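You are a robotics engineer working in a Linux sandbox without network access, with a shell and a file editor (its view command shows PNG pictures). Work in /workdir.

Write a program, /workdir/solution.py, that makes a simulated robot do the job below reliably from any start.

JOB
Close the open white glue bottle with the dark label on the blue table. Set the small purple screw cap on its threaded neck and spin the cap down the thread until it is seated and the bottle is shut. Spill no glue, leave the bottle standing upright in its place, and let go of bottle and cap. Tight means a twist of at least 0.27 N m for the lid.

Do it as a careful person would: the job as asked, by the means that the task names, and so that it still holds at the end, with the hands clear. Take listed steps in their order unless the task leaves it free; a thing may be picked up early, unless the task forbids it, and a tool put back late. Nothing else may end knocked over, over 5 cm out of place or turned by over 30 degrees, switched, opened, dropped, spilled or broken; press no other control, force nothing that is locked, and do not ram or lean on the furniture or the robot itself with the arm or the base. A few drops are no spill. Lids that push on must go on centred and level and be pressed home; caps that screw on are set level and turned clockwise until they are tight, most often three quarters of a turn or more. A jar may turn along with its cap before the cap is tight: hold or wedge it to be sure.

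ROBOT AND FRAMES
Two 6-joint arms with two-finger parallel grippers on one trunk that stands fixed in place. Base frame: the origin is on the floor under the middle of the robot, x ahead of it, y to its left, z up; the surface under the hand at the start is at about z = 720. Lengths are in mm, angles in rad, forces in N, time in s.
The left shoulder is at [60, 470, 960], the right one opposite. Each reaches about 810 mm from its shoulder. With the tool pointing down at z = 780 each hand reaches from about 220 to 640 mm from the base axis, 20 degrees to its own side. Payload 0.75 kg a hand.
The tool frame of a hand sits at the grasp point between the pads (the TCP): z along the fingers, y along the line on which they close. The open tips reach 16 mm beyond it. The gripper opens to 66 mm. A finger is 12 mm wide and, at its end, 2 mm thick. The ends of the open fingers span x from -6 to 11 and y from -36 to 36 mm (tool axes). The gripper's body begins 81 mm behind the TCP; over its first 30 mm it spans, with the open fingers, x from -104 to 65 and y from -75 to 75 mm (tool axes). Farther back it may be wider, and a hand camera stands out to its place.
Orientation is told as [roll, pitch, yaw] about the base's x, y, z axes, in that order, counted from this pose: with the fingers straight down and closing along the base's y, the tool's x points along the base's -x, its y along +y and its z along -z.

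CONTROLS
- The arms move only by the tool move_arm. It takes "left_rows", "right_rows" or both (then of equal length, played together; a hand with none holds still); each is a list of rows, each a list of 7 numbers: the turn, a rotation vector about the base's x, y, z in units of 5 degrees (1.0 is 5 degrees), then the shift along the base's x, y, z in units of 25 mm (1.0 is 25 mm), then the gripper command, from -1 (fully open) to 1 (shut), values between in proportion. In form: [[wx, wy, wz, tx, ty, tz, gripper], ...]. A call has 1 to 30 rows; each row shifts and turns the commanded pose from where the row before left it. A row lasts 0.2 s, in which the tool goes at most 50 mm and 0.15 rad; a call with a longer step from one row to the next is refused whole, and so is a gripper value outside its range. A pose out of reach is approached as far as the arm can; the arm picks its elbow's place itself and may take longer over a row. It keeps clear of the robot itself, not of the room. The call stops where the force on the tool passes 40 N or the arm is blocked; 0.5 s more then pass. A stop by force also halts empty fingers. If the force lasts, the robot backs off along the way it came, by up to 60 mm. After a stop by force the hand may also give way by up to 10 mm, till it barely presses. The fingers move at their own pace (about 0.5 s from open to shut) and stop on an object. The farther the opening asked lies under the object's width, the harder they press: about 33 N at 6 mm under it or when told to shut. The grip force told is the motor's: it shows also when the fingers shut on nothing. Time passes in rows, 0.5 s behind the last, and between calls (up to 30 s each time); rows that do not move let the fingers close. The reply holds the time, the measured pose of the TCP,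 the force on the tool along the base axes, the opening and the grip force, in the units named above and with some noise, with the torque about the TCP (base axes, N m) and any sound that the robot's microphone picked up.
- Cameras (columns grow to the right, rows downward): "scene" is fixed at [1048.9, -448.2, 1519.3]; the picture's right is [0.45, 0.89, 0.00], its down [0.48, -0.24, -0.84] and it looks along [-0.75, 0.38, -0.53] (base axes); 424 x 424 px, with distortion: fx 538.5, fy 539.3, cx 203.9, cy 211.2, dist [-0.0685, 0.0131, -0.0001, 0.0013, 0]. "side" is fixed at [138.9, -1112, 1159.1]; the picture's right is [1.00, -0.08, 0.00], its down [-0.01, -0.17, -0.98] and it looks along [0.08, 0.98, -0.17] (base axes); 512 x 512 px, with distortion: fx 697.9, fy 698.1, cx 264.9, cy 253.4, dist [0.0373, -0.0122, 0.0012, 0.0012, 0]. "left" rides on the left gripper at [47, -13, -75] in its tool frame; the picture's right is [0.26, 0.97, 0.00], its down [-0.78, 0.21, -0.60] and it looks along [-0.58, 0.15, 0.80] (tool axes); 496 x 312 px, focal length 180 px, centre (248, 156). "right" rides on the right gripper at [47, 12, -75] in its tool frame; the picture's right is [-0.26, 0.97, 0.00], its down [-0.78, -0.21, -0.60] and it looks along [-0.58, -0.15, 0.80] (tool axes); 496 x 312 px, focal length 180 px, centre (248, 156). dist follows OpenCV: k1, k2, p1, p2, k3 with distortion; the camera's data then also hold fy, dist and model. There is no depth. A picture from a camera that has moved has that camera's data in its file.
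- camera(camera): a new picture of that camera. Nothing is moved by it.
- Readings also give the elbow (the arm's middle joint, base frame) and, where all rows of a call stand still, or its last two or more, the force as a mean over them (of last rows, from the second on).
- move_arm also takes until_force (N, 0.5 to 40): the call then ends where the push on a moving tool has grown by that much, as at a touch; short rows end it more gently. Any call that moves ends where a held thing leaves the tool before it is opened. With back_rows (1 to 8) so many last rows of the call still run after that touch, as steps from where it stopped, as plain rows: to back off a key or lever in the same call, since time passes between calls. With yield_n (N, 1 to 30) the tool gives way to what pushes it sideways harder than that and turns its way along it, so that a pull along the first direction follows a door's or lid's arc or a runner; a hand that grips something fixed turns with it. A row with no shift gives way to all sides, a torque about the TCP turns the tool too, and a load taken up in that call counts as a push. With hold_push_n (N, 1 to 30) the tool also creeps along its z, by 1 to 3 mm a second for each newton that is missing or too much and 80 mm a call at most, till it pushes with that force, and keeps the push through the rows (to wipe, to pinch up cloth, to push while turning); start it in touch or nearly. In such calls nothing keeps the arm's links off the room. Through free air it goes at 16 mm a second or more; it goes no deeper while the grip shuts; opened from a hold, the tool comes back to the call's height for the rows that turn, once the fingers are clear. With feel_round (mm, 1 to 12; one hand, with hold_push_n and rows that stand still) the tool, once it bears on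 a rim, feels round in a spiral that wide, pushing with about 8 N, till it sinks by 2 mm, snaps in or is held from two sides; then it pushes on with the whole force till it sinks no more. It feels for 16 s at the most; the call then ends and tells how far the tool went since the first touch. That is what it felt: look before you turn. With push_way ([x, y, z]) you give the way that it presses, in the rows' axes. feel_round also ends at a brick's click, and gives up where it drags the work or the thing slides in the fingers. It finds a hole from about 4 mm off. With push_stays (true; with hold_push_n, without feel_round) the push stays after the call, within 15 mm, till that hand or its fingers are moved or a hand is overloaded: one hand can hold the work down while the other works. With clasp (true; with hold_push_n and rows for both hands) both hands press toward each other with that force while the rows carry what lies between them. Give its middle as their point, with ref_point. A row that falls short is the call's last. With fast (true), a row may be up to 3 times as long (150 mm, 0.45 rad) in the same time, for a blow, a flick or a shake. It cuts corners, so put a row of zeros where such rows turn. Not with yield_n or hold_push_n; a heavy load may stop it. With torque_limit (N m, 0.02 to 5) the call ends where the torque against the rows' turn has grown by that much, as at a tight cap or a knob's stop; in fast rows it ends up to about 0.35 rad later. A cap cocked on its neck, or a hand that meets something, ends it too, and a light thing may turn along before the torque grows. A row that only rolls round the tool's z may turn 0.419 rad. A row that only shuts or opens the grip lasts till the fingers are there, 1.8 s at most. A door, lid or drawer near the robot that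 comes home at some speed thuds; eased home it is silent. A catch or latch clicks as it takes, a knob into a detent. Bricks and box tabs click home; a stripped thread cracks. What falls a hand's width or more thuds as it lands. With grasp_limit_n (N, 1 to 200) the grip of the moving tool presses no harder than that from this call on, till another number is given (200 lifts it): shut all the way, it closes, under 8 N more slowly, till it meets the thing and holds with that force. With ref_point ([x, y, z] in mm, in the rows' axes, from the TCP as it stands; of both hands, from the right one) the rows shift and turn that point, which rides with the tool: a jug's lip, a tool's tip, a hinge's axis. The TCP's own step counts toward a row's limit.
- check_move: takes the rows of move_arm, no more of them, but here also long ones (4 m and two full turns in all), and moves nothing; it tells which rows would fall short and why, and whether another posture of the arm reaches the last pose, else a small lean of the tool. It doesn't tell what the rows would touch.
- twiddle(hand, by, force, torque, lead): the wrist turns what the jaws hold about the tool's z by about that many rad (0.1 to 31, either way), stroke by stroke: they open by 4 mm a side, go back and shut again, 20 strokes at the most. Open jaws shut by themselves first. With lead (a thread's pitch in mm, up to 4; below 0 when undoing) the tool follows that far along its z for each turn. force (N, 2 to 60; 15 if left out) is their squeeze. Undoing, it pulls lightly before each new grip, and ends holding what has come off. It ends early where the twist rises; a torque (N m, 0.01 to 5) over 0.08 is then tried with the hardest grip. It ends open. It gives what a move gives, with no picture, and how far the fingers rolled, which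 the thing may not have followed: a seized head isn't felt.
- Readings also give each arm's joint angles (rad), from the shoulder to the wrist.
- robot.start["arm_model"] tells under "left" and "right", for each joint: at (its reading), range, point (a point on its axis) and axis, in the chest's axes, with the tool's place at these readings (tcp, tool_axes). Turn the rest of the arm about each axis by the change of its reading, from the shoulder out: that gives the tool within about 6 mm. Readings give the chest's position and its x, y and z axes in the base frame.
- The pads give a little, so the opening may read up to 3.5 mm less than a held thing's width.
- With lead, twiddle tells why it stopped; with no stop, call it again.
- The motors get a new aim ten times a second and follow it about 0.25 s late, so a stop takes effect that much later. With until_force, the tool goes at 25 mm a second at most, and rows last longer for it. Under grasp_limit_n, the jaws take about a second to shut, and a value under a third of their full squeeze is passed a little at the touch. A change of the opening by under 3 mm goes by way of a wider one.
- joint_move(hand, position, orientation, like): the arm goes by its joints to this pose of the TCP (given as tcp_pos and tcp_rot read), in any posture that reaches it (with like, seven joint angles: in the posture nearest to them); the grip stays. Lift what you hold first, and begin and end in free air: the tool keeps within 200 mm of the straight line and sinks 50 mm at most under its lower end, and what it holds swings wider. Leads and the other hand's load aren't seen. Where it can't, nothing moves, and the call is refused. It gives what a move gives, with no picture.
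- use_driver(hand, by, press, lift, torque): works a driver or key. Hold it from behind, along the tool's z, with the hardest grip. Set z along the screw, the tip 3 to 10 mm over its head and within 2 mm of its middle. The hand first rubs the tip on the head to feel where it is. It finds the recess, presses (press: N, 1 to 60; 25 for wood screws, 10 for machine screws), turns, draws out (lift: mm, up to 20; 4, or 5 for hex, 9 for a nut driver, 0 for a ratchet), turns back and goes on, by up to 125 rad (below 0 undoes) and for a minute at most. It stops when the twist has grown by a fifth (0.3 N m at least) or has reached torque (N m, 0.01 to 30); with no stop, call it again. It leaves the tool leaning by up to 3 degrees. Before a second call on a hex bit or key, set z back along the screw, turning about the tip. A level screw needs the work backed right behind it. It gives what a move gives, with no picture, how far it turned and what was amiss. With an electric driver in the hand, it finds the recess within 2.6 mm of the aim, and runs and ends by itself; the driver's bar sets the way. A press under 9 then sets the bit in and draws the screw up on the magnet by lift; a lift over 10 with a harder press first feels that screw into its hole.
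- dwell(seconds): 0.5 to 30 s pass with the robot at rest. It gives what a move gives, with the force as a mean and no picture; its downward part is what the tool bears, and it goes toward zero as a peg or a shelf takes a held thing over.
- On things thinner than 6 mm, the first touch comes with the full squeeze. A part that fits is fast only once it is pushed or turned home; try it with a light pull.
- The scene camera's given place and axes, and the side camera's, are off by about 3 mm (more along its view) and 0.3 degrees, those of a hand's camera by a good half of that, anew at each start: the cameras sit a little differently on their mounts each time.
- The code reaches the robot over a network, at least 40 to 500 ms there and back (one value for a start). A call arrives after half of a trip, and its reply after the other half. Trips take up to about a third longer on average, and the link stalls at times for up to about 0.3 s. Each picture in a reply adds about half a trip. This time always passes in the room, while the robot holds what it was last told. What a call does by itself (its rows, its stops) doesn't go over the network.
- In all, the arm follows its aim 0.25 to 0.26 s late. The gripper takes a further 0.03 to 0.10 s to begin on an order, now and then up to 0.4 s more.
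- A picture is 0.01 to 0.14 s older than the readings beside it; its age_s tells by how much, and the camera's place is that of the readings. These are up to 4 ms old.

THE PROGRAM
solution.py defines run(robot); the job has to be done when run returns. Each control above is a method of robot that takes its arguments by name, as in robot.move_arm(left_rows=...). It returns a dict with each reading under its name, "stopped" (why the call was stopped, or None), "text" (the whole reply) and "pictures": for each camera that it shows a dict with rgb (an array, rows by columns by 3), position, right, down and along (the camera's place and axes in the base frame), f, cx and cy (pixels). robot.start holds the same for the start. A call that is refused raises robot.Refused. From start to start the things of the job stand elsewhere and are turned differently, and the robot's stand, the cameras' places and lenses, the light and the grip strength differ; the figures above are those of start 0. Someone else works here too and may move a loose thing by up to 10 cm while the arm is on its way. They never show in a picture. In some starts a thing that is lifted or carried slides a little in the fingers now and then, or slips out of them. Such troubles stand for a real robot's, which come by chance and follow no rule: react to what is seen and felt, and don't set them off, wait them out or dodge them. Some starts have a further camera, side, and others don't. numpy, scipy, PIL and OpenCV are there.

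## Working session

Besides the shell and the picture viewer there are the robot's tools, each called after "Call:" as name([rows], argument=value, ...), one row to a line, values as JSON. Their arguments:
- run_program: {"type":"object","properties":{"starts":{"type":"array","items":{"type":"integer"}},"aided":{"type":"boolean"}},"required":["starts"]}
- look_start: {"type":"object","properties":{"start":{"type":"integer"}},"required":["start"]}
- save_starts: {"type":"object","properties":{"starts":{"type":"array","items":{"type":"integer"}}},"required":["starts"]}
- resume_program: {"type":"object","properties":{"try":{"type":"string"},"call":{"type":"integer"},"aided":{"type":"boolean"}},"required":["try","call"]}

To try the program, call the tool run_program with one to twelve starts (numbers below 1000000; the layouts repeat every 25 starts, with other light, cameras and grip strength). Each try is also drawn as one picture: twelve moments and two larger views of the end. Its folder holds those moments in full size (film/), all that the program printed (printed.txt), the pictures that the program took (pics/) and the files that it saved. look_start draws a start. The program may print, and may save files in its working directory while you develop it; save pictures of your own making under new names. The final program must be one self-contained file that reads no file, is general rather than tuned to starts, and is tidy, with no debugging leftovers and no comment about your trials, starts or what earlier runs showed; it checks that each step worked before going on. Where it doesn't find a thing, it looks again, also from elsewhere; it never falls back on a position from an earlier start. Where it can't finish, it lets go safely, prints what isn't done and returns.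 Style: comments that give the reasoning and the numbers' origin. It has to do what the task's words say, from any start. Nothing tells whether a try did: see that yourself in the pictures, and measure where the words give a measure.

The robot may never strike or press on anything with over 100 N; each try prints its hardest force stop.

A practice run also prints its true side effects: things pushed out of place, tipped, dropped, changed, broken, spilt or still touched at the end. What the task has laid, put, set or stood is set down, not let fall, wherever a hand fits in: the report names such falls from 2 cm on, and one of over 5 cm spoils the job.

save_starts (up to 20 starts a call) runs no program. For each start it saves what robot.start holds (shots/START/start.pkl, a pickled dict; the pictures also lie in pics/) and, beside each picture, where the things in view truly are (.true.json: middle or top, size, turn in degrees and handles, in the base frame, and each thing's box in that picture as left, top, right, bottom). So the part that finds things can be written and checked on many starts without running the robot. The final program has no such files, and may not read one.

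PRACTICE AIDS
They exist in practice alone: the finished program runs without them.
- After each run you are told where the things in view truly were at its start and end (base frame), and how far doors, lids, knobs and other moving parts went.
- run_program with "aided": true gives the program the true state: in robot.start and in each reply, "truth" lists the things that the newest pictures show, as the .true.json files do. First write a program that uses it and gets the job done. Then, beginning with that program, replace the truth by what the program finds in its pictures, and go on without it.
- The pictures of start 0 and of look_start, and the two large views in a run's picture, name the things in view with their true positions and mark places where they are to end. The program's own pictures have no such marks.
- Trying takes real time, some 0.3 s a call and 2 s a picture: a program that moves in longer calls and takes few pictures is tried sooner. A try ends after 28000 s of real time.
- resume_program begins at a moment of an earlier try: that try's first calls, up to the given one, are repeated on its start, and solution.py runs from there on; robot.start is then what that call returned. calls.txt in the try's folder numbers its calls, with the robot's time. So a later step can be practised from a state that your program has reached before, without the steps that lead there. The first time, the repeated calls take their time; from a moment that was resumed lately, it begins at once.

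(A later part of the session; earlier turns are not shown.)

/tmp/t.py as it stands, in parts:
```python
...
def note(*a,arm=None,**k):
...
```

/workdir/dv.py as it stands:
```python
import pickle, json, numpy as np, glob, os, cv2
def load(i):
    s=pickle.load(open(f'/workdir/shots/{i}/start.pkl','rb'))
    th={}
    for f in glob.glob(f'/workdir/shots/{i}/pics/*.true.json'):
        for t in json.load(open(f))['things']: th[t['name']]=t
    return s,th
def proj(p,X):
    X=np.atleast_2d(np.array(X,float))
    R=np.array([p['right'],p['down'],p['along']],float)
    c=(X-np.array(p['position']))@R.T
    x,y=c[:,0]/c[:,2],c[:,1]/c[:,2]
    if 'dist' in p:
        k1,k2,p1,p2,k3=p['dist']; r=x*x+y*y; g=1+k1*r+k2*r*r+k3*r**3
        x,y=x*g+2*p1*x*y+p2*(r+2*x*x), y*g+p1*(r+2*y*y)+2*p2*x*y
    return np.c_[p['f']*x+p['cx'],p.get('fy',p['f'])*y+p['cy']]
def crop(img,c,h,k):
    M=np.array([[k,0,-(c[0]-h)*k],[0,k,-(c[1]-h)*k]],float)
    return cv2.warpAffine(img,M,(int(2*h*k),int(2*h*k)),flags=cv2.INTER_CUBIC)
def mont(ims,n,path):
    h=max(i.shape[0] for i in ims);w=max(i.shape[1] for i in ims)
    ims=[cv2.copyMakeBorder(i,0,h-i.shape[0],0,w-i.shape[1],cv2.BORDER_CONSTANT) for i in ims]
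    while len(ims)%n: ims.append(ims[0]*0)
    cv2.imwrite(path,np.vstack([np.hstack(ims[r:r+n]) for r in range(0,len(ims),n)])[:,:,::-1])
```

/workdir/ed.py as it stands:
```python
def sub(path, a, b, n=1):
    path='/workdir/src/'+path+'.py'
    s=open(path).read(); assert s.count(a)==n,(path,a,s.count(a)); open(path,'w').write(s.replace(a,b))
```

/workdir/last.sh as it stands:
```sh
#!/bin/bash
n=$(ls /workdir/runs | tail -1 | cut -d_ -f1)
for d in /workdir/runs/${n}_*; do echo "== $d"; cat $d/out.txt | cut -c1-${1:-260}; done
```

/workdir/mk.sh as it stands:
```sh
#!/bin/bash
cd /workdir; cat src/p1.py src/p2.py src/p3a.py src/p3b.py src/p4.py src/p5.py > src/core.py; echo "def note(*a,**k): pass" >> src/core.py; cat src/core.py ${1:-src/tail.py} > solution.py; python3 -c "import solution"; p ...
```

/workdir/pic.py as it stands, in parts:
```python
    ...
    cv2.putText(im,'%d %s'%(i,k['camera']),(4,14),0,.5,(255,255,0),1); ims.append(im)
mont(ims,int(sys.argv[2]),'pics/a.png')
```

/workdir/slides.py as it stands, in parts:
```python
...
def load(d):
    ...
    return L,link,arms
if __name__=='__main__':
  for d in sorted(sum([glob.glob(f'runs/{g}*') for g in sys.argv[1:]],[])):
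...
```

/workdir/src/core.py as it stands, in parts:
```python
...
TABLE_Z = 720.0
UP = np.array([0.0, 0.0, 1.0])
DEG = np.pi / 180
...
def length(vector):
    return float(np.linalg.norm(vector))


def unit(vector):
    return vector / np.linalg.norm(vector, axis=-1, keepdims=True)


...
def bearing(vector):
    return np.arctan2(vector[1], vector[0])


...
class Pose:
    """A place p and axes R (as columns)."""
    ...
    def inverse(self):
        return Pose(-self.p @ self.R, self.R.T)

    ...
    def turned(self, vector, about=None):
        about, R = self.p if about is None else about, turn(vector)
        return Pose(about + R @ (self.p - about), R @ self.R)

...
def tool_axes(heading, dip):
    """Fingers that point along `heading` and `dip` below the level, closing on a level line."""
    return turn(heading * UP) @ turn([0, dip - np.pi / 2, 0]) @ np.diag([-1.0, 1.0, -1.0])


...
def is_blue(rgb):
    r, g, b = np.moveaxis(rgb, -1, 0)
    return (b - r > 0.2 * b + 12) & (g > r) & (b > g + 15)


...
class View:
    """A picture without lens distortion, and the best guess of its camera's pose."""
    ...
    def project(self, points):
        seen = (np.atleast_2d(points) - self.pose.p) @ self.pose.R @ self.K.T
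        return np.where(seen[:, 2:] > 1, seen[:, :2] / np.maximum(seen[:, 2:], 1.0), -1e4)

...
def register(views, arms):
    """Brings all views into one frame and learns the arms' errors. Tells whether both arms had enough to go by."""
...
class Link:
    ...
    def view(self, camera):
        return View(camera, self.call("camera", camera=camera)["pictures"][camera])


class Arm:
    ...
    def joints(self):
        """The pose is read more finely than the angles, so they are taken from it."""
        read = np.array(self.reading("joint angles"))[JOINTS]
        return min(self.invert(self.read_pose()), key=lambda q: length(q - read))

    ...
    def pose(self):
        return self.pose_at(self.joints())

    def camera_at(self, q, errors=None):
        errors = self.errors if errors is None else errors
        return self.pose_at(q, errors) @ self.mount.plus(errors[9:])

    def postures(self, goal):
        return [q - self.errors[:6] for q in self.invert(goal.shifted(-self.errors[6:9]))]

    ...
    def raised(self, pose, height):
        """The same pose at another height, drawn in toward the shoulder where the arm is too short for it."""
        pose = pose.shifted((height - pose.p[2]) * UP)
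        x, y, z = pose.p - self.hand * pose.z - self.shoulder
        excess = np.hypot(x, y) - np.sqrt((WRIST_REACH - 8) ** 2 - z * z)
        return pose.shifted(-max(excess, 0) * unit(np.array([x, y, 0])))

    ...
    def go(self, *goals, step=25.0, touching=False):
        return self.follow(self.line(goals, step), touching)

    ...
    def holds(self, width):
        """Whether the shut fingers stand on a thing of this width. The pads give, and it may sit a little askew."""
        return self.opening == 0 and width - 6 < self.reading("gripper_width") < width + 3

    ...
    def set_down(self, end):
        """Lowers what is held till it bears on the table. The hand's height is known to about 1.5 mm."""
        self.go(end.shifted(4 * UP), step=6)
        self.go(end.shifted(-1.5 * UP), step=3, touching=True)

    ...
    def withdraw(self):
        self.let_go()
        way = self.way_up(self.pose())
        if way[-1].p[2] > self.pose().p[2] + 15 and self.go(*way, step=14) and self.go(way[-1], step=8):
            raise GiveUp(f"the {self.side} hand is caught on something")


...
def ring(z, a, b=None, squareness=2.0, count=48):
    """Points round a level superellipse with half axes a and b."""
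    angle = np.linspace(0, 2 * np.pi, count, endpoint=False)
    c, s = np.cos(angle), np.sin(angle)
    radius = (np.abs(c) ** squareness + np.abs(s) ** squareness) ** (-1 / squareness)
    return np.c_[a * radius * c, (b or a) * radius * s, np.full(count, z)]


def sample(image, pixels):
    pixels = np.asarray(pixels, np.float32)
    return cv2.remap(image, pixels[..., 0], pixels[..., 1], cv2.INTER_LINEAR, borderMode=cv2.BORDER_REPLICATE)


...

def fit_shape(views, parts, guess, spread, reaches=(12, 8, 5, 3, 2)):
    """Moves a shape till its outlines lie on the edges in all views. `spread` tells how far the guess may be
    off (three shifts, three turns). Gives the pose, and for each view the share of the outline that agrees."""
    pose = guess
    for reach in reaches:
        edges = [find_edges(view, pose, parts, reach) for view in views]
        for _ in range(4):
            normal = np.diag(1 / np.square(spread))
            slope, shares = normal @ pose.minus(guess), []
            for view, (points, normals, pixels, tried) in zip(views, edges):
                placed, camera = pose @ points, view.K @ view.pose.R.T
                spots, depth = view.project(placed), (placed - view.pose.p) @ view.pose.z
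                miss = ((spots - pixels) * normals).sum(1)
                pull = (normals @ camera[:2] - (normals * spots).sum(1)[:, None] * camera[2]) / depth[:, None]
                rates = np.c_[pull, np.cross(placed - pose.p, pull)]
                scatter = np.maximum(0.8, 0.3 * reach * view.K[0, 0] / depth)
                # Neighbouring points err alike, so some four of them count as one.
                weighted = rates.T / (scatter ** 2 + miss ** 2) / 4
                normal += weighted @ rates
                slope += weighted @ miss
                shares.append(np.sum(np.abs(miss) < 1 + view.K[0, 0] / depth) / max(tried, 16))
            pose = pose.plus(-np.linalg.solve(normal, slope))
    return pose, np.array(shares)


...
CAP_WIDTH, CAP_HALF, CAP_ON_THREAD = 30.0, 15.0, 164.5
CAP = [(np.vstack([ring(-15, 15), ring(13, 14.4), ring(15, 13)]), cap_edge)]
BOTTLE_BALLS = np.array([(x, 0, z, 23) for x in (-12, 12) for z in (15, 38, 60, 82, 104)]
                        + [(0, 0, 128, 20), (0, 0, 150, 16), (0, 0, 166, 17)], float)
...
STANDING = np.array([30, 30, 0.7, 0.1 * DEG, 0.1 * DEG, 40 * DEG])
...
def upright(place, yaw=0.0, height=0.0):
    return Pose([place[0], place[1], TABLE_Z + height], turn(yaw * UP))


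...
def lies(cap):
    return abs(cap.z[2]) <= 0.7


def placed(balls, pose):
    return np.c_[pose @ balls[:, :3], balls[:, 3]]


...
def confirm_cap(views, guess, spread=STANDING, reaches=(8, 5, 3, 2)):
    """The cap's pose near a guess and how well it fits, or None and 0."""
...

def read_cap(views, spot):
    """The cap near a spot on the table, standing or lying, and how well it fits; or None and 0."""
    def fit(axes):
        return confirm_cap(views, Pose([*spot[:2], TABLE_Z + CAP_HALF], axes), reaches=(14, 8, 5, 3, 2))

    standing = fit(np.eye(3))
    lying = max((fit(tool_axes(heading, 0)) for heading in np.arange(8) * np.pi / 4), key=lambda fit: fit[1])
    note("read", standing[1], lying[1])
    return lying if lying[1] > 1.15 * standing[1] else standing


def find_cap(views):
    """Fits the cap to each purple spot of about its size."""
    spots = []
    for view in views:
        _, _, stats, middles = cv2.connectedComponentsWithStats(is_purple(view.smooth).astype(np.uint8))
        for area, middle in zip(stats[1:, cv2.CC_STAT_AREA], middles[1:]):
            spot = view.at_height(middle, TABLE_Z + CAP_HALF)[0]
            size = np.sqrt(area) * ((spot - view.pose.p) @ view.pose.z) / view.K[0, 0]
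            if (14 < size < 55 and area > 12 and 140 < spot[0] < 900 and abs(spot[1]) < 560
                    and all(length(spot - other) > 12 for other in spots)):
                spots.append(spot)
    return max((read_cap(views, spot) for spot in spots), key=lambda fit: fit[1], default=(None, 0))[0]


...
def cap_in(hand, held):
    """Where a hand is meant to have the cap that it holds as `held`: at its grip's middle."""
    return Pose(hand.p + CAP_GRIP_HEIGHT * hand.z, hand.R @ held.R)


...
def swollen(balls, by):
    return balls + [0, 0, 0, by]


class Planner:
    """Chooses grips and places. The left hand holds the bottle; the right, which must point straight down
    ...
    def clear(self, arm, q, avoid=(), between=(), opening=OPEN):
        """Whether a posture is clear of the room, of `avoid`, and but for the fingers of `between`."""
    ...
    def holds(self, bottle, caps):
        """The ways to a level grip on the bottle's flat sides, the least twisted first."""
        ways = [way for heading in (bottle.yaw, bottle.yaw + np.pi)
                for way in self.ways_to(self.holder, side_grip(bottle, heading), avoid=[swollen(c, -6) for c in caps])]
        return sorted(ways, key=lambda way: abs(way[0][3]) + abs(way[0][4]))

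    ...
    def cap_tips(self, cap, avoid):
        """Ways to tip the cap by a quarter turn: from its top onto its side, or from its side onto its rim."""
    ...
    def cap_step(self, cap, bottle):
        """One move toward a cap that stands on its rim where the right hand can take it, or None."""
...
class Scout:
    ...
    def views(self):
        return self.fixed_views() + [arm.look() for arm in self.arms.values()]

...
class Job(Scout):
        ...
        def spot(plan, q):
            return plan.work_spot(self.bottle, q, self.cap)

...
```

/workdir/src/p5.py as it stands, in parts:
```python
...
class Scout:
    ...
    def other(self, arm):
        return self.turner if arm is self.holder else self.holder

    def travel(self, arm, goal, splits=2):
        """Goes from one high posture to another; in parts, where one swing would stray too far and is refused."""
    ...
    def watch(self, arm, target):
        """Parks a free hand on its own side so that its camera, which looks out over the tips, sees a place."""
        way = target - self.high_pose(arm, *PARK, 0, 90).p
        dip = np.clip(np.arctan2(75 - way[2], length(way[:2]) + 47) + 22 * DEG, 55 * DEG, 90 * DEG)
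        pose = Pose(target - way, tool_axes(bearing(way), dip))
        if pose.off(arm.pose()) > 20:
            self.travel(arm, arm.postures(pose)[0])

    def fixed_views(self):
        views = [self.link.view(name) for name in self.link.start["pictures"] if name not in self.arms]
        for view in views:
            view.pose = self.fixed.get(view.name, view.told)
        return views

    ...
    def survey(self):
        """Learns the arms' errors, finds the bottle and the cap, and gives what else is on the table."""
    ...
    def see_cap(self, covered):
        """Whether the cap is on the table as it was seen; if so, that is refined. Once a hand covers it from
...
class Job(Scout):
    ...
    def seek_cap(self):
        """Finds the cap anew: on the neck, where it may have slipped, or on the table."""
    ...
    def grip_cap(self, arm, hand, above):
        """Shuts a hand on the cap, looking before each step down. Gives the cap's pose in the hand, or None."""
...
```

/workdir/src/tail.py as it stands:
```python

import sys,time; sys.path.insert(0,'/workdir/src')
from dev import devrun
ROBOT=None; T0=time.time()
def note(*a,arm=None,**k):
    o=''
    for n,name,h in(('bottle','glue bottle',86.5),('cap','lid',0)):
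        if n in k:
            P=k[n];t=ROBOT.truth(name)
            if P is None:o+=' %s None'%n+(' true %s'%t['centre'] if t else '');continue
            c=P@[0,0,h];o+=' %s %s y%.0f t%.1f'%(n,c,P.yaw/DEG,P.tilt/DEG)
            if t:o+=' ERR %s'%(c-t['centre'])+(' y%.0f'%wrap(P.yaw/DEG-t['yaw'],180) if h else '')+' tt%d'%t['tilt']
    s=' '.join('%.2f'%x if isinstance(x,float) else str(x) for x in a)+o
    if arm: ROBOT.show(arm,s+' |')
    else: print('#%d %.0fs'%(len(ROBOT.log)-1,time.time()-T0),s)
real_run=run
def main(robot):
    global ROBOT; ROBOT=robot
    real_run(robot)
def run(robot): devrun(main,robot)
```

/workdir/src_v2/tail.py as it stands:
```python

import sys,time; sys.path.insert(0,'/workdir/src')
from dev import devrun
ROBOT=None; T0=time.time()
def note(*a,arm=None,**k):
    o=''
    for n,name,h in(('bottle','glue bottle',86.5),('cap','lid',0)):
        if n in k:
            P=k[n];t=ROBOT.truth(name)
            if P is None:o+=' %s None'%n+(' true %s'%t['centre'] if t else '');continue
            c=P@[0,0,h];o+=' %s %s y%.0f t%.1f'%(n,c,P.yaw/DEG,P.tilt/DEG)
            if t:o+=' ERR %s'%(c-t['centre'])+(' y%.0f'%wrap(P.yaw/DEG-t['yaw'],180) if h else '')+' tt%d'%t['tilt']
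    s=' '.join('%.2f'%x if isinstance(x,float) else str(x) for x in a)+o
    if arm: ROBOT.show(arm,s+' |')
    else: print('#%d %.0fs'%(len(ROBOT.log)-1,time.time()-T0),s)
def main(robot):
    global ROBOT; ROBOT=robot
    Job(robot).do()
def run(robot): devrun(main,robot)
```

Call:
run_program(starts=[14], aided=true)

```text
start 14: the program ran to its end; ended at 77 s after 71 calls; force stops 0; side effects: none; picture: runs/020_start14/film.png
truly, at the start (base frame, mm): glue bottle middle [458.0, 179.0, 806.0], turned 39.0 degrees; lid middle [410.0, -70.0, 735.0], turned 180.0 degrees; cleaner spray trigger middle [520.0, -340.0, 900.0], turned to -0.0 degrees (shut 0.0, open 20.0); cleaner spray middle [520.0, -370.0, 832.0], turned -90.0 degrees; ankle boot middle [638.0, 310.0, 772.0], turned -179.0 degrees
truly, at the end (base frame, mm): glue bottle middle [458.0, 179.0, 806.0], turned 39.0 degrees; lid middle [415.0, -53.0, 735.0], turned -148.0 degrees; cleaner spray trigger middle [520.0, -340.0, 900.0], turned to -0.0 degrees (shut 0.0, open 20.0); cleaner spray middle [520.0, -370.0, 832.0], turned -90.0 degrees
truly, parts that move: cleaner spray trigger turns from 0 (shut) to 20 (open) degrees: -0 at the start, -0 to -0 on the way, -0 at the end
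Traceback (most recent call last):
  File "/workdir/src/dev.py", line 33, in devrun
    try: main(robot)
         ~~~~^^^^^^^
  File "solution.py", line 1599, in main
    real_run(robot)
    ~~~~~~~~^^^^^^^
  File "solution.py", line 1609, in tiptest
    t=time.time(); arm,hand,above,poses=next(plan.cap_tips(cap,avoid)); note('plan',time.time()-t,arm.side,hand.z,poses[-1].z,poses[-1].p)
                                        ~~~~^^^^^^^^^^^^^^^^^^^^^^^^^^
StopIteration
```

```bash
cd /workdir; ./last.sh 200 | grep -av "read 0\." | tail -n +4
```

```text
#22 29s found bottle [460.  176.9 806.5] y38 t0.0 ERR [ 2.  -2.1  0.5] y-1 tt0 cap [412.3 -71.8 735.5] y-14 t0.0 ERR [ 2.3 -1.8  0.5] tt0
#22 29s plan 0.02 right [ 0.7  0.  -0.7] [-0.3  0.6 -0.7] [422.3 -64.1 740.2]
#29 40s read 3.00 2.67
#29 40s see cap [412.4 -71.9 735.4] y-6 t0.0 ERR [ 2.4 -1.9  0.4] tt0
#34 43s see cap [414.3 -76.1 735. ] y-18 t0.0 ERR [ 4.3 -6.1 -0. ] tt0
#39 46s see cap [413.9 -75.9 735. ] y-4 t0.0 ERR [ 3.9 -5.9  0. ] tt0
#43 cap gripped [-0.  -1.3  6.8] cap None true [410.0, -68.0, 735.0] | [408.8 -74.6 739.6] z [42.6  0.3] F -4 -7 7 Tz -0.03 w 28.0 27.3 <410 -68 735 y-180 t0> <458 179 806 y39 t0>
#45 over | [423.2 -63.9 774.7] z [-19.   33.2] F -18 -10 6 Tz -0.21 w 28.0 26.7 <414 -55 765 y-58 t93> <458 179 806 y39 t0>
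#47 down [ 0.5 -0.9 -0. ] | [425.1 -63.7 745. ] z [-18.7  33.5] F -16 -13 14 Tz 0.18 w 28.0 26.7 <415 -55 735 y-62 t93> <458 179 806 y39 t0>
#51 up | [424.5 -63.3 965.8] z [-18.3  33.4] F -2 -0 -8 Tz -0.3 w 52.1 0.0 <415 -53 735 y-148 t90> <458 179 806 y39 t0>
#56 69s read 3.15 4.00
#56 70s sought [ 0.6 -0.8 -0. ] cap [417.7 -54.7 735.3] y106 t90.0 ERR [ 2.7 -1.7  0.3] tt90
#61 73s read 3.42 4.00
#61 73s see cap [417.2 -53.7 735.1] y136 t90.0 ERR [ 2.2 -0.7  0.1] tt90
#66 76s read 2.85 4.00
#66 76s see cap [419.6 -56.6 735.2] y137 t90.0 ERR [ 4.6 -3.6  0.2] tt90
#71 79s read 3.32 4.00
#71 79s see cap [417.3 -53.7 735.1] y137 t90.0 ERR [ 2.3 -0.7  0.1] tt90
Traceback (most recent call last):
  File "/workdir/src/dev.py", line 33, in devrun
    try: main(robot)
         ~~~~^^^^^^^
  File "solution.py", line 1599, in main
    real_run(robot)
    ~~~~~~~~^^^^^^^
  File "solution.py", line 1609, in tiptest
    t=time.time(); arm,hand,above,poses=next(plan.cap_tips(cap,avoid)); note('plan',time.time()-t,arm.side,hand.z,poses[-1].z,poses[-1].p)
                                        ~~~~^^^^^^^^^^^^^^^^^^^^^^^^^^
StopIteration
```

```bash
cd /workdir; cat > pcap.py <<'E'
from slides import *
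from dv import crop,mont
def views_at(d,idx):
    L,link,arms=load(d); out=[]; T={}
    for i,(n,k,r) in enumerate(L):
        if 't' in r: link.last=r
        T.update({t['name']:t for t in r.get('truth',[])})
        if n=='camera' and i in idx:
            c=k['camera']; v=View(c,r['pictures'][c]); v.i=i; v.T=dict(T)
            if c in arms: v.q=arms[c].joints(); v.pose=arms[c].camera_at(v.q)
            out.append(v)
    return out
if __name__=='__main__':
    ims=[]
    for v in views_at(glob.glob('runs/%s*'%sys.argv[1])[0],list(map(int,sys.argv[3:]))):
        c=np.array(v.T['lid']['centre']); h=36*v.K[0,0]/((c-v.pose.p)@v.pose.z)
        im=crop(v.rgb.astype(np.uint8),v.project(c)[0],h,100/h); cv2.putText(im,'%d %s'%(v.i,v.name),(4,14),0,.5,(255,255,0),1); ims.append(im)
    mont(ims,int(sys.argv[2]),'pics/a.png')
E
python3 pcap.py 020 4 53 54 55 56 61 66 43 39
```

```text
(no output)
```

View /workdir/pics/a.png

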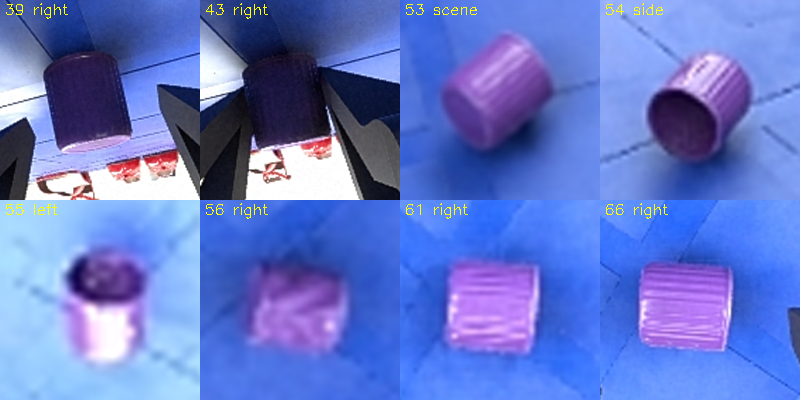

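```bash
cd /workdir; cat > src/t_tip.py <<'E'

def spoil(job,invert):
    plan=job.planners[0]; avoid=[swollen(placed(BOTTLE_BALLS,job.bottle),10)]
    for k in range(5):
        t=time.time(); arm,hand,above,poses=plan.cap_step(job.cap,job.bottle) if k else next(plan.cap_tips(job.cap,avoid)); note('plan',time.time()-t,arm.side,hand.z,poses[-1].z,poses[-1].p)
        job.watch(job.other(arm),job.cap.p)
        job.see_cap=lambda covered: Job.see_cap(job,True)
        held=job.grip_cap(arm,hand,above); del job.see_cap
        if held and not arm.go(*poses[:-1],step=15) and arm.holds(CAP_WIDTH):
            job.cap=cap_in(poses[-1],held); arm.set_down(job.cap@held.inverse()); note('down',job.cap.z,arm=arm)
        want=job.cap.z*(1 if k else -1)
        arm.withdraw(); note('up',arm=arm); job.watch(arm,job.cap.p); job.seek_cap()
        if not lies(job.cap) or not invert: break
        if job.cap.z@want<0: job.cap=job.cap.turned(np.pi*UP)
def tiptest(robot):
    job=Job(robot)
    room=job.survey(); job.planners=[Planner(job.holder,job.turner,room,c) for c in (1,.5)]; job.home=job.bottle
    spoil(job,True); a=job.turner
    for z in (965,800,965):
        P=Pose([*job.cap.p[:2],z],tool_axes(bearing(job.cap.p-a.shoulder),90*DEG))
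        if z>900 and a.pose().p[2]>900: job.travel(a,a.postures(a.raised(P,z))[0])
        else: a.go(a.raised(P,z))
        job.see_cap(False)
real_run=tiptest
E
cat src/tail.py src/t_tip.py > /tmp/t.py; ./mk.sh /tmp/t.py
```

```text
(no output)
```

Call:
run_program(starts=[14,3,7], aided=true)

```text
start 14: the program ran to its end; ended at 142 s after 136 calls; force stops 0; side effects: none; picture: runs/021_start14/film.png
truly, at the start (base frame, mm): glue bottle middle [458.0, 179.0, 806.0], turned 39.0 degrees; lid middle [410.0, -70.0, 735.0], turned 180.0 degrees; cleaner spray trigger middle [520.0, -340.0, 900.0], turned to -0.0 degrees (shut 0.0, open 20.0); cleaner spray middle [520.0, -370.0, 832.0], turned -90.0 degrees; ankle boot middle [638.0, 310.0, 772.0], turned -179.0 degrees
truly, at the end (base frame, mm): 
truly, parts that move: cleaner spray trigger turns from 0 (shut) to 20 (open) degrees: -0 at the start, -0 to -0 on the way, -0 at the end

start 3: the program ran to its end; ended at 151 s after 135 calls; force stops 0; side effects: none; picture: runs/021_start3/film.png
truly, at the start (base frame, mm): glue bottle middle [395.0, 142.0, 806.0], turned -178.0 degrees; lid middle [410.0, -70.0, 735.0], turned -180.0 degrees; cleaner spray trigger middle [520.0, -339.0, 900.0], turned to -0.0 degrees (shut 0.0, open 20.0); cleaner spray middle [520.0, -370.0, 832.0], turned -90.0 degrees; ankle boot middle [638.0, 310.0, 772.0], turned -179.0 degrees; ankle boot middle [648.0, 414.0, 772.0], turned 180.0 degrees
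truly, at the end (base frame, mm): glue bottle middle [395.0, 142.0, 806.0], turned -178.0 degrees; lid middle [422.0, -58.0, 735.0], turned -100.0 degrees; cleaner spray trigger middle [520.0, -339.0, 900.0], turned to -0.0 degrees (shut 0.0, open 20.0); cleaner spray middle [520.0, -370.0, 832.0], turned -90.0 degrees
truly, parts that move: cleaner spray trigger turns from 0 (shut) to 20 (open) degrees: -0 at the start, -0 to -0 on the way, -0 at the end

start 7: the program ran to its end; ended at 118 s after 106 calls; force stops 0; side effects: none; picture: runs/021_start7/film.png
truly, at the start (base frame, mm): glue bottle middle [298.0, 175.0, 806.0], turned 43.0 degrees; lid middle [410.0, -20.0, 735.0], turned 180.0 degrees; cleaner spray trigger middle [520.0, -290.0, 900.0], turned to -0.0 degrees (shut 0.0, open 20.0); ankle boot middle [638.0, 360.0, 772.0], turned -179.0 degrees; ankle boot middle [648.0, 464.0, 772.0], turned 180.0 degrees
truly, at the end (base frame, mm): glue bottle middle [298.0, 175.0, 806.0], turned 43.0 degrees; lid middle [425.0, -59.0, 735.0], turned -1.0 degrees; cleaner spray trigger middle [520.0, -290.0, 900.0], turned to -0.0 degrees (shut 0.0, open 20.0); cleaner spray middle [520.0, -320.0, 832.0], turned -90.0 degrees
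truly, parts that move: cleaner spray trigger turns from 0 (shut) to 20 (open) degrees: -0 at the start, -0 to -0 on the way, -0 at the end
```

```bash
cd /workdir; ./last.sh 170 | grep -av "read\|calib\|gripped\| up "
```

```text
== /workdir/runs/021_start14
#22 29s found bottle [459.6 176.8 806.5] y38 t0.0 ERR [ 1.6 -2.2  0.5] y-1 tt0 cap [411.9 -71.9 735.5] y-13 t0.0 ERR [ 1.9 -1.9  0.5] tt0
#22 29s plan 0.02 right [ 0.7  0.  -0.7] [-0.3  0.6 -0.7] [422.3 -64.1 740.2]
#29 37s see cap [412.  -71.9 735.6] y-28 t0.0 ERR [ 2.  -1.9  0.6] tt0
#34 41s see cap [413.6 -76.6 735. ] y-19 t0.0 ERR [ 3.6 -6.6  0. ] tt0
#39 43s see cap [414.  -76.9 734.8] y32 t0.0 ERR [ 4.  -6.9 -0.2] tt0
#47 down [ 0.5 -0.9  0. ] | [424.3 -62.5 744.5] z [-18.7  33.7] F -14 -13 15 Tz 0.18 w 28.0 26.9 <416 -56 736 y-62 t94> <458 179 806 y39 t0>
#56 67s sought [ 0.6 -0.8 -0. ] cap [418.  -55.2 735.3] y94 t90.0 ERR [ 2.  -2.2  0.3] tt90
#56 67s plan 0.05 right [ 0.  0. -1.] [ 0.  0. -1.] [420. -60. 742.]
#62 71s see cap [417.9 -54.1 735.2] y-93 t90.0 ERR [ 1.9 -1.1  0.2] tt90
#67 74s see cap [420.4 -55.7 734.8] y-64 t90.0 ERR [ 4.4 -2.7 -0.2] tt90
#72 77s see cap [420.2 -55.5 734.6] y-57 t90.0 ERR [ 4.2 -2.5 -0.4] tt90
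#79 down [-0.  1. -0.] | [419.8 -57.7 741.3] z [0.2 0.1] F 6 5 8 Tz 0.0 w 28.0 27.2 <415 -56 735 y4 t90> <458 179 806 y39 t0>
#88 94s sought [-0.  1. -0.] cap [417.7 -56.8 735.2] y-60 t90.0 ERR [ 1.7 -0.8  0.2] tt90
#88 94s plan 0.03 left [ 0.  -0.7 -0.7] [ 0.6 -0.3 -0.7] [415.9 -57.7 740.2]
#94 98s see cap [417.5 -56.8 735.2] y5 t90.0 ERR [ 1.5 -0.8  0.2] tt90
#99 102s see cap [418.3 -55.5 734.2] y79 t90.0 ERR [ 2.3  0.5 -0.8] tt90
#104 104s see cap [418.4 -54.5 732.8] y91 t90.0 ERR [ 2.4  1.5 -2.2] tt90
#112 down [0. 0. 1.] | [415.1 -57.8 738.1] z [ 33.4 -18.7] F -5 15 8 Tz -0.22 w 28.3 26.7 <417 -60 735 y166 t179> <458 179 806 y39 t0>
#121 128s sought [0. 0. 1.] cap [418.6 -62.1 736.3] y17 t0.0 ERR [ 1.6 -1.1  1.3] tt179
#126 132s see cap [419.8 -62.4 736.2] y14 t0.0 ERR [ 2.8 -1.4  1.2] tt179
#131 135s see cap [423.2 -63.4 735.5] y14 t0.0 ERR [ 6.2 -2.4  0.5] tt179
#136 138s see cap [419.6 -62.3 736.2] y-15 t0.0 ERR [ 2.6 -1.3  1.2] tt179
== /workdir/runs/021_start3
#22 31s found bottle [396.6 141.2 806.5] y-179 t0.0 ERR [ 1.6 -0.8  0.5] y-1 tt0 cap [411.6 -70.7 735.4] y-10 t0.0 ERR [ 1.6 -0.7  0.4] tt0
#22 31s plan 0.02 right [ 0.7  0.  -0.7] [-0.3  0.6 -0.7] [422.3 -64.1 740.2]
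#29 39s see cap [411.4 -70.7 735.5] y-16 t0.0 ERR [ 1.4 -0.7  0.5] tt0
#34 42s see cap [409.9 -72.2 734.8] y-28 t0.0 ERR [-0.1 -2.2 -0.2] tt0
#39 46s see cap [410.8 -72.8 734.3] y-24 t0.0 ERR [ 0.8 -2.8 -0.7] tt0
#47 down [ 0.5 -0.9 -0. ] | [422.4 -62.9 737.7] z [-19.   33.3] F -0 -1 7 Tz 0.34 w 27.9 32.0 <418 -56 735 y-67 t92> <395 142 806 y-178 t0>
#56 69s sought [-0.5  0.9  0. ] cap [417.2 -56.  735. ] y125 t90.0 ERR [ 1.2 -0.   0. ] tt90
#56 69s plan 0.05 right [ 0.  0. -1.] [ 0.  0. -1.] [420. -60. 742.]
#62 73s see cap [417.2 -56.  735. ] y116 t90.0 ERR [ 1.2  0.  -0. ] tt90
#67 77s see cap [416.3 -56.8 735.2] y-13 t90.0 ERR [ 0.3 -0.8  0.2] tt90
#72 80s see cap [415.9 -56.3 735.1] y-49 t90.0 ERR [-0.1 -0.3  0.1] tt90
#79 down [-0.9  0.5  0. ] | [419.9 -57.6 743.6] z [0.4 0.3] F 4 2 4 Tz 0.13 w 28.3 31.7 <421 -57 736 y-120 t89> <395 142 806 y-178 t0>
#88 98s sought [-0.9  0.5 -0. ] cap [421.1 -57.8 735.4] y16 t90.0 ERR [0.1 0.2 0.4] tt90
#88 98s plan 0.03 right [ 0.6 -0.4 -0.7] [-0.3  0.6 -0.7] [422.4 -64.  740.2]
#94 103s see cap [421.  -58.  735.6] y3 t90.0 ERR [-0.   0.   0.6] tt90
#99 107s see cap [420.  -58.8 734.4] y141 t90.0 ERR [-1.  -0.8 -0.6] tt90
#104 110s see cap [420.1 -59.5 734. ] y146 t90.0 ERR [-0.9 -1.5 -1. ] tt90
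#111 down [0. 0. 1.] | [424.  -62.4 740.6] z [-19.2  33.1] F -3 -2 7 Tz 0.3 w 27.9 31.4 <422 -58 735 y-99 t179> <395 142 806 y-178 t0>
#120 133s sought [-0.  0.  1.] cap [424.5 -58.  736.2] y12 t0.0 ERR [2.5 0.  1.2] tt180
#125 137s see cap [424.8 -57.8 736. ] y-3 t0.0 ERR [2.8 0.2 1. ] tt180
#130 141s see cap [423.9 -58.7 736.3] y-3 t0.0 ERR [ 1.9 -0.7  1.3] tt180
#135 144s see cap [424.6 -58.  736.1] y-5 t0.0 ERR [2.6 0.  1.1] tt180
== /workdir/runs/021_start7
#22 33s found bottle [294.5 173.6 806.5] y42 t0.0 ERR [-3.5 -1.4  0.5] y-1 tt0 cap [405.8 -21.6 735.3] y13 t0.0 ERR [-4.2 -1.6  0.3] tt0
#22 33s plan 0.02 right [ 0.7  0.  -0.7] [-0.3  0.6 -0.7] [422.3 -64.1 740.2]
#29 43s see cap [405.9 -21.5 735.3] y20 t0.0 ERR [-4.1 -1.5  0.3] tt0
#34 47s see cap [406.7 -21.4 736.1] y34 t0.0 ERR [-3.3 -1.4  1.1] tt0
#39 50s see cap [406.2 -20.9 735.7] y51 t0.0 ERR [-3.8 -0.9  0.7] tt0
#47 down [ 0.5 -0.9  0. ] | [422.  -62.6 741.5] z [-19.1  33.3] F -14 -10 10 Tz 0.29 w 27.9 31.3 <425 -59 735 y66 t90> <298 175 806 y43 t0>
#57 74s sought [-0.5  0.9  0. ] cap [421.6 -58.2 734.7] y138 t90.0 ERR [-5.4 -0.2 -0.3] tt90
#57 74s plan 0.05 right [ 0.  0. -1.] [ 0.  0. -1.] [420. -60. 742.]
#63 79s see cap [421.9 -58.2 734.5] y134 t90.0 ERR [-5.1 -0.2 -0.5] tt90
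#68 82s see cap [422.3 -58.2 734.5] y-77 t90.0 ERR [-4.7 -0.2 -0.5] tt90
#73 85s see cap [422.4 -57.7 734.8] y-63 t90.0 ERR [-4.6  0.3 -0.2] tt90
#81 down [0. 1. 0.] | [420.9 -59.  738.4] z [0.4 0.2] F -15 -19 8 Tz -0.03 w 26.5 31.9 <425 -59 735 y0 t90> <298 175 806 y43 t0>
#91 107s sought [-0. -0.  1.] cap [420.8 -58.9 735.1] y7 t0.0 ERR [-4.2  0.1  0.1] tt90
#96 111s see cap [420.6 -58.8 734.7] y111 t90.0 ERR [-4.4  0.2 -0.3] tt90
#101 115s see cap [421.  -58.6 734.8] y-91 t90.0 ERR [-4.   0.4 -0.2] tt90
#106 119s see cap [420.4 -59.1 734.6] y109 t90.0 ERR [-4.6 -0.1 -0.4] tt90
```

```bash
cd /workdir; python3 pcap.py 021_start14 6 118 119 120 121 126 131; cp pics/a.png pics/b.png; python3 pcap.py 021_start3 6 117 118 119 120 125 130; cp pics/a.png pics/c.png; python3 pcap.py 021_start7 6 88 89 90 91 96 101; python3 -c "
import cv2,numpy as np
cv2.imwrite('pics/a.png',np.vstack([cv2.imread('pics/%s.png'%n) for n in 'bca']))"
```

```text
(no output)
```

View /workdir/pics/a.png

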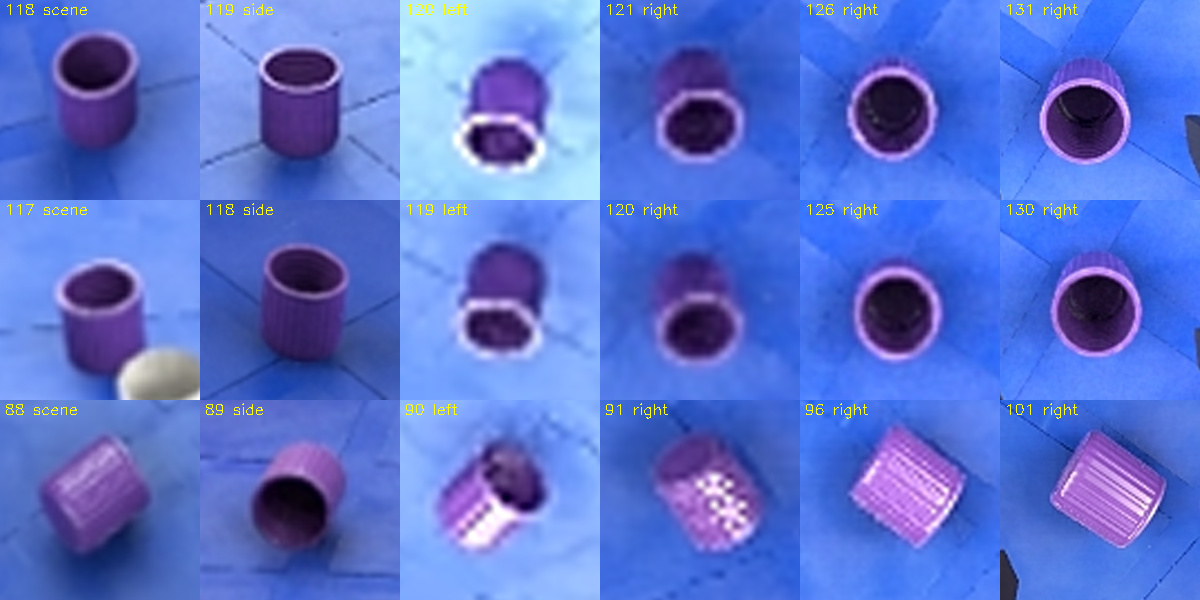

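```bash
cd /workdir; cat > mkcapset.py <<'E'
from an13 import *
def sets(d):
    L,link,arms=load(d); T={}; cur=[]; out=[]; fixed={}; surv=[]; last=22 if int(d[5:8])>14 else 24
    for a in arms.values(): a.errors=np.zeros(15)
    for i,(n,k,r) in enumerate(L+[('x',{},{})]):
        if 't' in r: link.last=r
        T.update({t['name']:t for t in r.get('truth',[])})
        if n=='camera':
            c=k['camera']; v=View(c,r['pictures'][c]); v.i=i
            if c in arms: v.q=arms[c].joints(); v.pose=arms[c].camera_at(v.q)
            elif c in fixed: v.pose=fixed[c]
            if c=='scene' and cur: out.append((cur,dict(T),[a.pose() for a in arms.values()])); cur=[]
            (surv if i<=last else cur).append(v)
        elif cur: out.append((cur,dict(T0),P0)); cur=[]
        T0=dict(T); P0=[a.pose() for a in arms.values()]
        if i==last:
            register(surv,arms); fixed={v.name:v.pose for v in surv if v.name not in arms}; out.append((surv,dict(T),P0))
    return out
def slim(v):
    o=View.__new__(View); o.__dict__=dict(name=v.name,K=v.K,pose=v.pose,i=v.i,rgb=v.rgb.round().astype(np.uint8)); return o
def fat(v):
    v.rgb=v.rgb.astype(np.float32); v.smooth=cv2.GaussianBlur(v.rgb,(0,0),.8); v.blue=is_blue(v.smooth); return v
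if __name__=='__main__':
    os.makedirs('sets',exist_ok=True) if (os:=__import__('os')) else 0
    for d in sorted(sum([glob.glob(f'runs/{g}*') for g in sys.argv[1:]],[])):
        pickle.dump([([slim(v) for v in V],T,P) for V,T,P in sets(d)],open('sets/'+d[5:]+'.pkl','wb'))
E
python3 mkcapset.py 020 021 016 013 & python3 mkcapset.py 014; wait; du -sh sets; cat > an15.py <<'E'
from mkcapset import *
def ratio(view,cap):
    facing=cap.z@unit(view.pose.p-cap.p)
    def blue(points): return sample(view.smooth,view.project(points)[None])[0,:,2]
    end=np.mean(blue(cap@ring(np.sign(facing)*CAP_HALF,5,count=8)))
    table=np.median(blue(upright(cap.p)@ring(0,35)))
    return facing,end/table
R={}
for f in sorted(glob.glob('sets/*')):
    for V,T,P in pickle.load(open(f,'rb')):
        t=T['lid']; c=np.array(t['centre'])
        if c[2]>740 or len(V)<3 or min(length(p.p-c) for p in P)<120: continue
        if t['tilt']<10 and len(V)<10 and V[0].i>30: continue
        V=[fat(v) for v in V]; kind=int(round(t['tilt']/90))
        fit=lambda R: confirm_cap(V,Pose(c,R),reaches=(14,8,5,3,2))
        cap=max((fit(tool_axes(h,0)) for h in np.arange(4)*np.pi/4),key=lambda f:f[1])[0] if kind==1 else fit(np.eye(3))[0]
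        if not cap: print('none',f,V[0].i); continue
        _,sh=fit_shape(V,CAP,cap,STANDING,(2,))
        r=[ratio(v,cap) for v,s in zip(V,sh) if s>.6]
        if kind==1: print(f[5:],V[0].i,' '.join('%.2f:%.2f'%x for x in sorted(r)))
        else: R.setdefault(kind,[]).extend(r)
np.set_printoptions(precision=2)
for k,r in R.items():
    r=np.array(r); print(k,len(r),np.percentile(r[:,1],[0,1,5,50,95,100]), r[np.argsort(r[:,1])[:4]].ravel())
E
python3 an15.py
```

```text
720M	sets
014_start13.pkl 127 0.09:0.98 0.31:0.35 0.39:0.47
020_start14.pkl 53 -0.79:0.32 -0.70:0.55 0.19:0.82 0.47:0.67
020_start14.pkl 58 -0.43:0.68 -0.03:0.98 0.71:0.56 0.77:0.34
020_start14.pkl 68 -0.44:0.67 -0.03:0.97 0.71:0.61 0.77:0.34
021_start14.pkl 53 -0.78:0.32 -0.71:0.50 0.21:0.80 0.45:0.69
021_start14.pkl 59 -0.42:0.70 -0.19:0.96 0.71:0.57 0.76:0.33
021_start14.pkl 85 -0.46:0.71 -0.14:0.83 0.51:0.42 0.68:0.52
021_start14.pkl 91 -0.51:0.71 -0.04:0.85 0.40:0.43
021_start3.pkl 53 -0.24:0.84 -0.14:0.84 0.69:0.39 0.72:0.40
021_start3.pkl 59 -0.17:0.84 -0.14:0.84 0.69:0.39 0.72:0.40
021_start3.pkl 85 0.07:0.88 0.27:0.40 0.42:0.43 0.58:0.44
021_start3.pkl 91 0.27:0.39 0.42:0.43 0.58:0.44
021_start7.pkl 54 -0.44:0.64 -0.30:0.77 0.71:0.48 0.88:0.19
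021_start7.pkl 60 -0.44:0.64 -0.17:0.86 0.71:0.50 0.87:0.18
021_start7.pkl 88 -0.52:0.67 -0.28:0.70 0.66:0.51 0.90:0.19
021_start7.pkl 93 -0.27:0.69 -0.13:0.90 0.65:0.49 0.89:0.19
021_start7.pkl 103 -0.27:0.69 -0.12:0.90 0.65:0.51 0.89:0.19
0 297 [0.86 0.94 0.99 1.02 1.1  1.28] [0.76 0.86 0.89 0.87 0.9  0.94 0.65 0.94]
2 24 [0.21 0.21 0.22 0.37 0.51 0.51] [0.98 0.21 0.98 0.22 0.98 0.23 0.98 0.23]
```

```bash
cd /workdir; python3 - <<'E'
from ed import sub
sub('p3a','''def fit_shape(views, parts, guess, spread, reaches=(12, 8, 5, 3, 2)):
    """Moves a shape till its outlines lie on the edges in all views. `spread` tells how far the guess may be
    off (three shifts, three turns). Gives the pose, and for each view the share of the outline that agrees."""''','''def fit_shape(views, parts, guess, spread, reaches=(12, 8, 5, 3, 2), slack=1.0):
    """Moves a shape till its outlines lie on the edges in all views. `spread` tells how far the guess may be off
    (three shifts, three turns). Gives the pose, and for each view the share of the outline that agrees within
    `slack` times a pixel and a millimetre."""''')
sub('p3a','np.abs(miss) < 1 + view.K[0, 0] / depth)','np.abs(miss) < slack * (1 + view.K[0, 0] / depth))')
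s=open('src/p3b.py').read()
a=s.index('def read_cap'); b=s.index('def find_cap')
s=s[:a]+'''def sharp_shares(views, cap):
    """How closely the cap's outline fits in each view by itself, so that the cameras' errors don't blur it."""
    return np.array([fit_shape([view], CAP, cap, np.repeat([3, 1e-3], 3), (3, 2), 0.25)[1][0] for view in views])


def closed_end_first(view, cap):
    """1 if a view agrees that the cap's z is toward its closed end, down to -1 if it shows the opposite. The hollow
    end gives off under half the table's blue, the closed one two thirds of it in shade and all of it on top."""
    facing = cap.z @ unit(view.pose.p - cap.p)
    end, table = (np.median(sample(view.smooth, view.project(points)[None])[..., 2])
                  for points in (cap @ ring(np.sign(facing) * CAP_HALF, 5), upright(cap.p) @ ring(0, 35)))
    brighter = end / (table + 1) - (0.6 if lies(cap) else 0.7)
    return facing * np.clip(brighter / 0.2, -1, 1) * (abs(facing) > 0.25)


def read_cap(views, spot):
    """The cap near a spot on the table, on its rim, its side or its top, and how well it fits; or None and 0."""
    def fit(axes):
        return confirm_cap(views, Pose([*spot[:2], TABLE_Z + CAP_HALF], axes), reaches=(14, 8, 5, 3, 2))

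    standing, _ = fit(np.eye(3))
    lying, _ = max((fit(tool_axes(heading, 0)) for heading in np.arange(6) * np.pi / 6), key=lambda fit: fit[1])
    fits = [(cap, liking * sharp_shares(views, cap)) for cap, liking in ((standing, 1.0), (lying, 0.9)) if cap]
    cap, shares = max(fits, key=lambda fit: fit[1].sum(), default=(None, np.zeros(1)))
    note("read", *[100 * fit[1] for fit in fits])
    if shares.max() < 0.55:
        return None, 0.0
    if shares ** 2 @ [closed_end_first(view, cap) for view in views] < 0:
        cap = cap.turned(np.pi * cap.R[:, 0])
    return cap, shares.sum()


'''+s[b:]
open('src/p3b.py','w').write(s)
E
./mk.sh; cat > an16.py <<'E'
from mkcapset import *
import core
N=[]
core.note=lambda *a,**k: N.append(a[1:])
R={}
for f in sorted(glob.glob('sets/*'))[int(sys.argv[1])::2]:
    for V,T,P in pickle.load(open(f,'rb')):
        t=T['lid']; c=np.array(t['centre'])
        if c[2]>740 or len(V)<3 or min(length(p.p-c) for p in P)<120: continue
        if t['tilt']<10 and len(V)<10 and V[0].i>62: continue
        V=[fat(v) for v in V]; kind=int(round(t['tilt']/90))
        for drop in ('','side'):
            W=[v for v in V if v.name!=drop]; N.clear(); cap,s=read_cap(W,c+[3,-3,0]); got=cap and int(round(cap.tilt/DEG/90))
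            sh=[x.sum() for x in N[-1]]
            if len(sh)==2: R.setdefault(kind,[]).append([sh[1]/sh[0],max(x.max() for x in N[-1])/100])
            if got!=kind: print('WRONG',f[5:],V[0].i,drop,kind,got,*N[-1])
            elif kind==1: print(f[5:16],V[0].i,drop,cap.z[:2],end='; ')
np.set_printoptions(precision=2); print()
for k,r in R.items():
    r=np.array(r); print(k,len(r),np.percentile(r[:,0],[0,5,50,95,100]),np.percentile(r[:,1],[0,5,50]))
E
python3 an16.py 0 > /tmp/o0 & python3 an16.py 1; wait; cat /tmp/o0
```

```text
021_start14 53  [ 0.6 -0.8]; 021_start14 53 side [ 0.6 -0.8]; 021_start14 59  [ 0.5 -0.9]; 021_start14 59 side [ 0.5 -0.9]; 021_start14 85  [ 0. -1.]; 021_start14 85 side [ 0. -1.]; 021_start14 91  [ 0. -1.]; 021_start14 91 side [ 0. -1.]; 021_start7. 54  [ 0.5 -0.9]; 021_start7. 54 side [ 0.5 -0.9]; 021_start7. 60  [ 0.5 -0.9]; 021_start7. 60 side [ 0.5 -0.9]; 021_start7. 88  [ 0. -1.]; 021_start7. 88 side [-0. -1.]; 021_start7. 93  [-0. -1.]; 021_start7. 93 side [-0. -1.]; 021_start7. 103  [ 0. -1.]; 021_start7. 103 side [-0. -1.]; 
0 104 [0.18 0.27 0.39 0.54 0.67] [0.88 0.95 1.  ]
1 18 [1.69 1.69 2.41 3.32 3.49] [0.65 0.73 0.81]
2 6 [0.24 0.26 0.43 0.49 0.49] [0.68 0.68 0.72]
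014_start13 127  [ 0.3 -1. ]; 014_start13 127 side [ 0.2 -1. ]; 020_start14 53  [ 0.6 -0.8]; 020_start14 53 side [ 0.5 -0.9]; 020_start14 58  [ 0.5 -0.9]; 020_start14 58 side [ 0.5 -0.9]; 020_start14 68  [ 0.5 -0.9]; 020_start14 68 side [ 0.5 -0.9]; 021_start3. 53  [ 0.5 -0.9]; 021_start3. 53 side [ 0.5 -0.9]; 021_start3. 59  [ 0.5 -0.9]; 021_start3. 59 side [ 0.5 -0.9]; 021_start3. 85  [ 0.9 -0.5]; 021_start3. 85 side [ 0.9 -0.5]; 021_start3. 91  [ 0.9 -0.5]; 021_start3. 91 side [ 0.9 -0.5]; 
0 124 [0.21 0.26 0.39 0.6  0.92] [0.83 0.9  1.  ]
1 16 [1.56 1.75 2.09 2.65 2.78] [0.62 0.63 0.79]
2 6 [0.44 0.45 0.59 0.71 0.72] [0.61 0.62 0.77]
```

```bash
cd /workdir; sed -i 's/if shares.max() < 0.55:/if shares.max() < 0.5:/' src/p3b.py; ./mk.sh; cat > an17.py <<'E'
from mkcapset import *
import core
N=[]
core.note=lambda *a,**k: N.append(a[1:])
rc=core.read_cap
for f in sorted(glob.glob('sets/*'))[int(sys.argv[1])::2]:
    V,T,P=pickle.load(open(f,'rb'))[0]; c=np.array(T['lid']['centre']); V=[fat(v) for v in V]; o=[]
    def spy(views,spot):
        cap,s=rc(views,spot)
        if cap: o.append('%s %.1f %.0f'%('TRUE' if length(cap.p-c)<12 else cap.p,s,max(x.max() for x in N[-1])))
        return cap,s
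    core.read_cap=spy; N.clear(); t=time.time(); core.find_cap(V); print(f[5:-4],len(N),'%.0fs'%(time.time()-t),*o)
E
python3 an17.py 0 > /tmp/o0 & python3 an17.py 1 | cut -c1-200; wait; cut -c1-200 /tmp/o0
```

```text
013_start1 15 4s TRUE 7.7 100
013_start3 15 4s TRUE 8.5 100
013_start5 22 7s TRUE 7.7 100
014_start12 10 3s TRUE 7.2 100 TRUE 7.1 100
014_start14 16 5s TRUE 8.3 100 TRUE 8.6 100
014_start16 20 6s TRUE 7.5 100
014_start18 23 7s TRUE 8.0 100
014_start7 22 7s TRUE 8.6 100
014_start9 6 2s TRUE 7.5 100
016_start14 12 4s TRUE 8.4 100
021_start14 16 5s TRUE 8.4 100
021_start7 19 6s TRUE 8.9 100
013_start0 20 6s TRUE 6.4 100
013_start2 14 4s TRUE 7.7 100 TRUE 7.8 100 TRUE 7.7 100
013_start4 9 3s TRUE 7.7 100
014_start11 8 2s TRUE 7.7 100
014_start13 16 5s TRUE 8.2 100
014_start15 11 3s TRUE 8.2 100
014_start17 8 2s TRUE 7.4 94
014_start6 18 5s TRUE 8.6 100
014_start8 10 3s TRUE 5.8 90 TRUE 5.9 90
016_start13 17 6s TRUE 8.3 100
020_start14 16 5s TRUE 8.3 100
021_start3 14 5s TRUE 8.5 100
```

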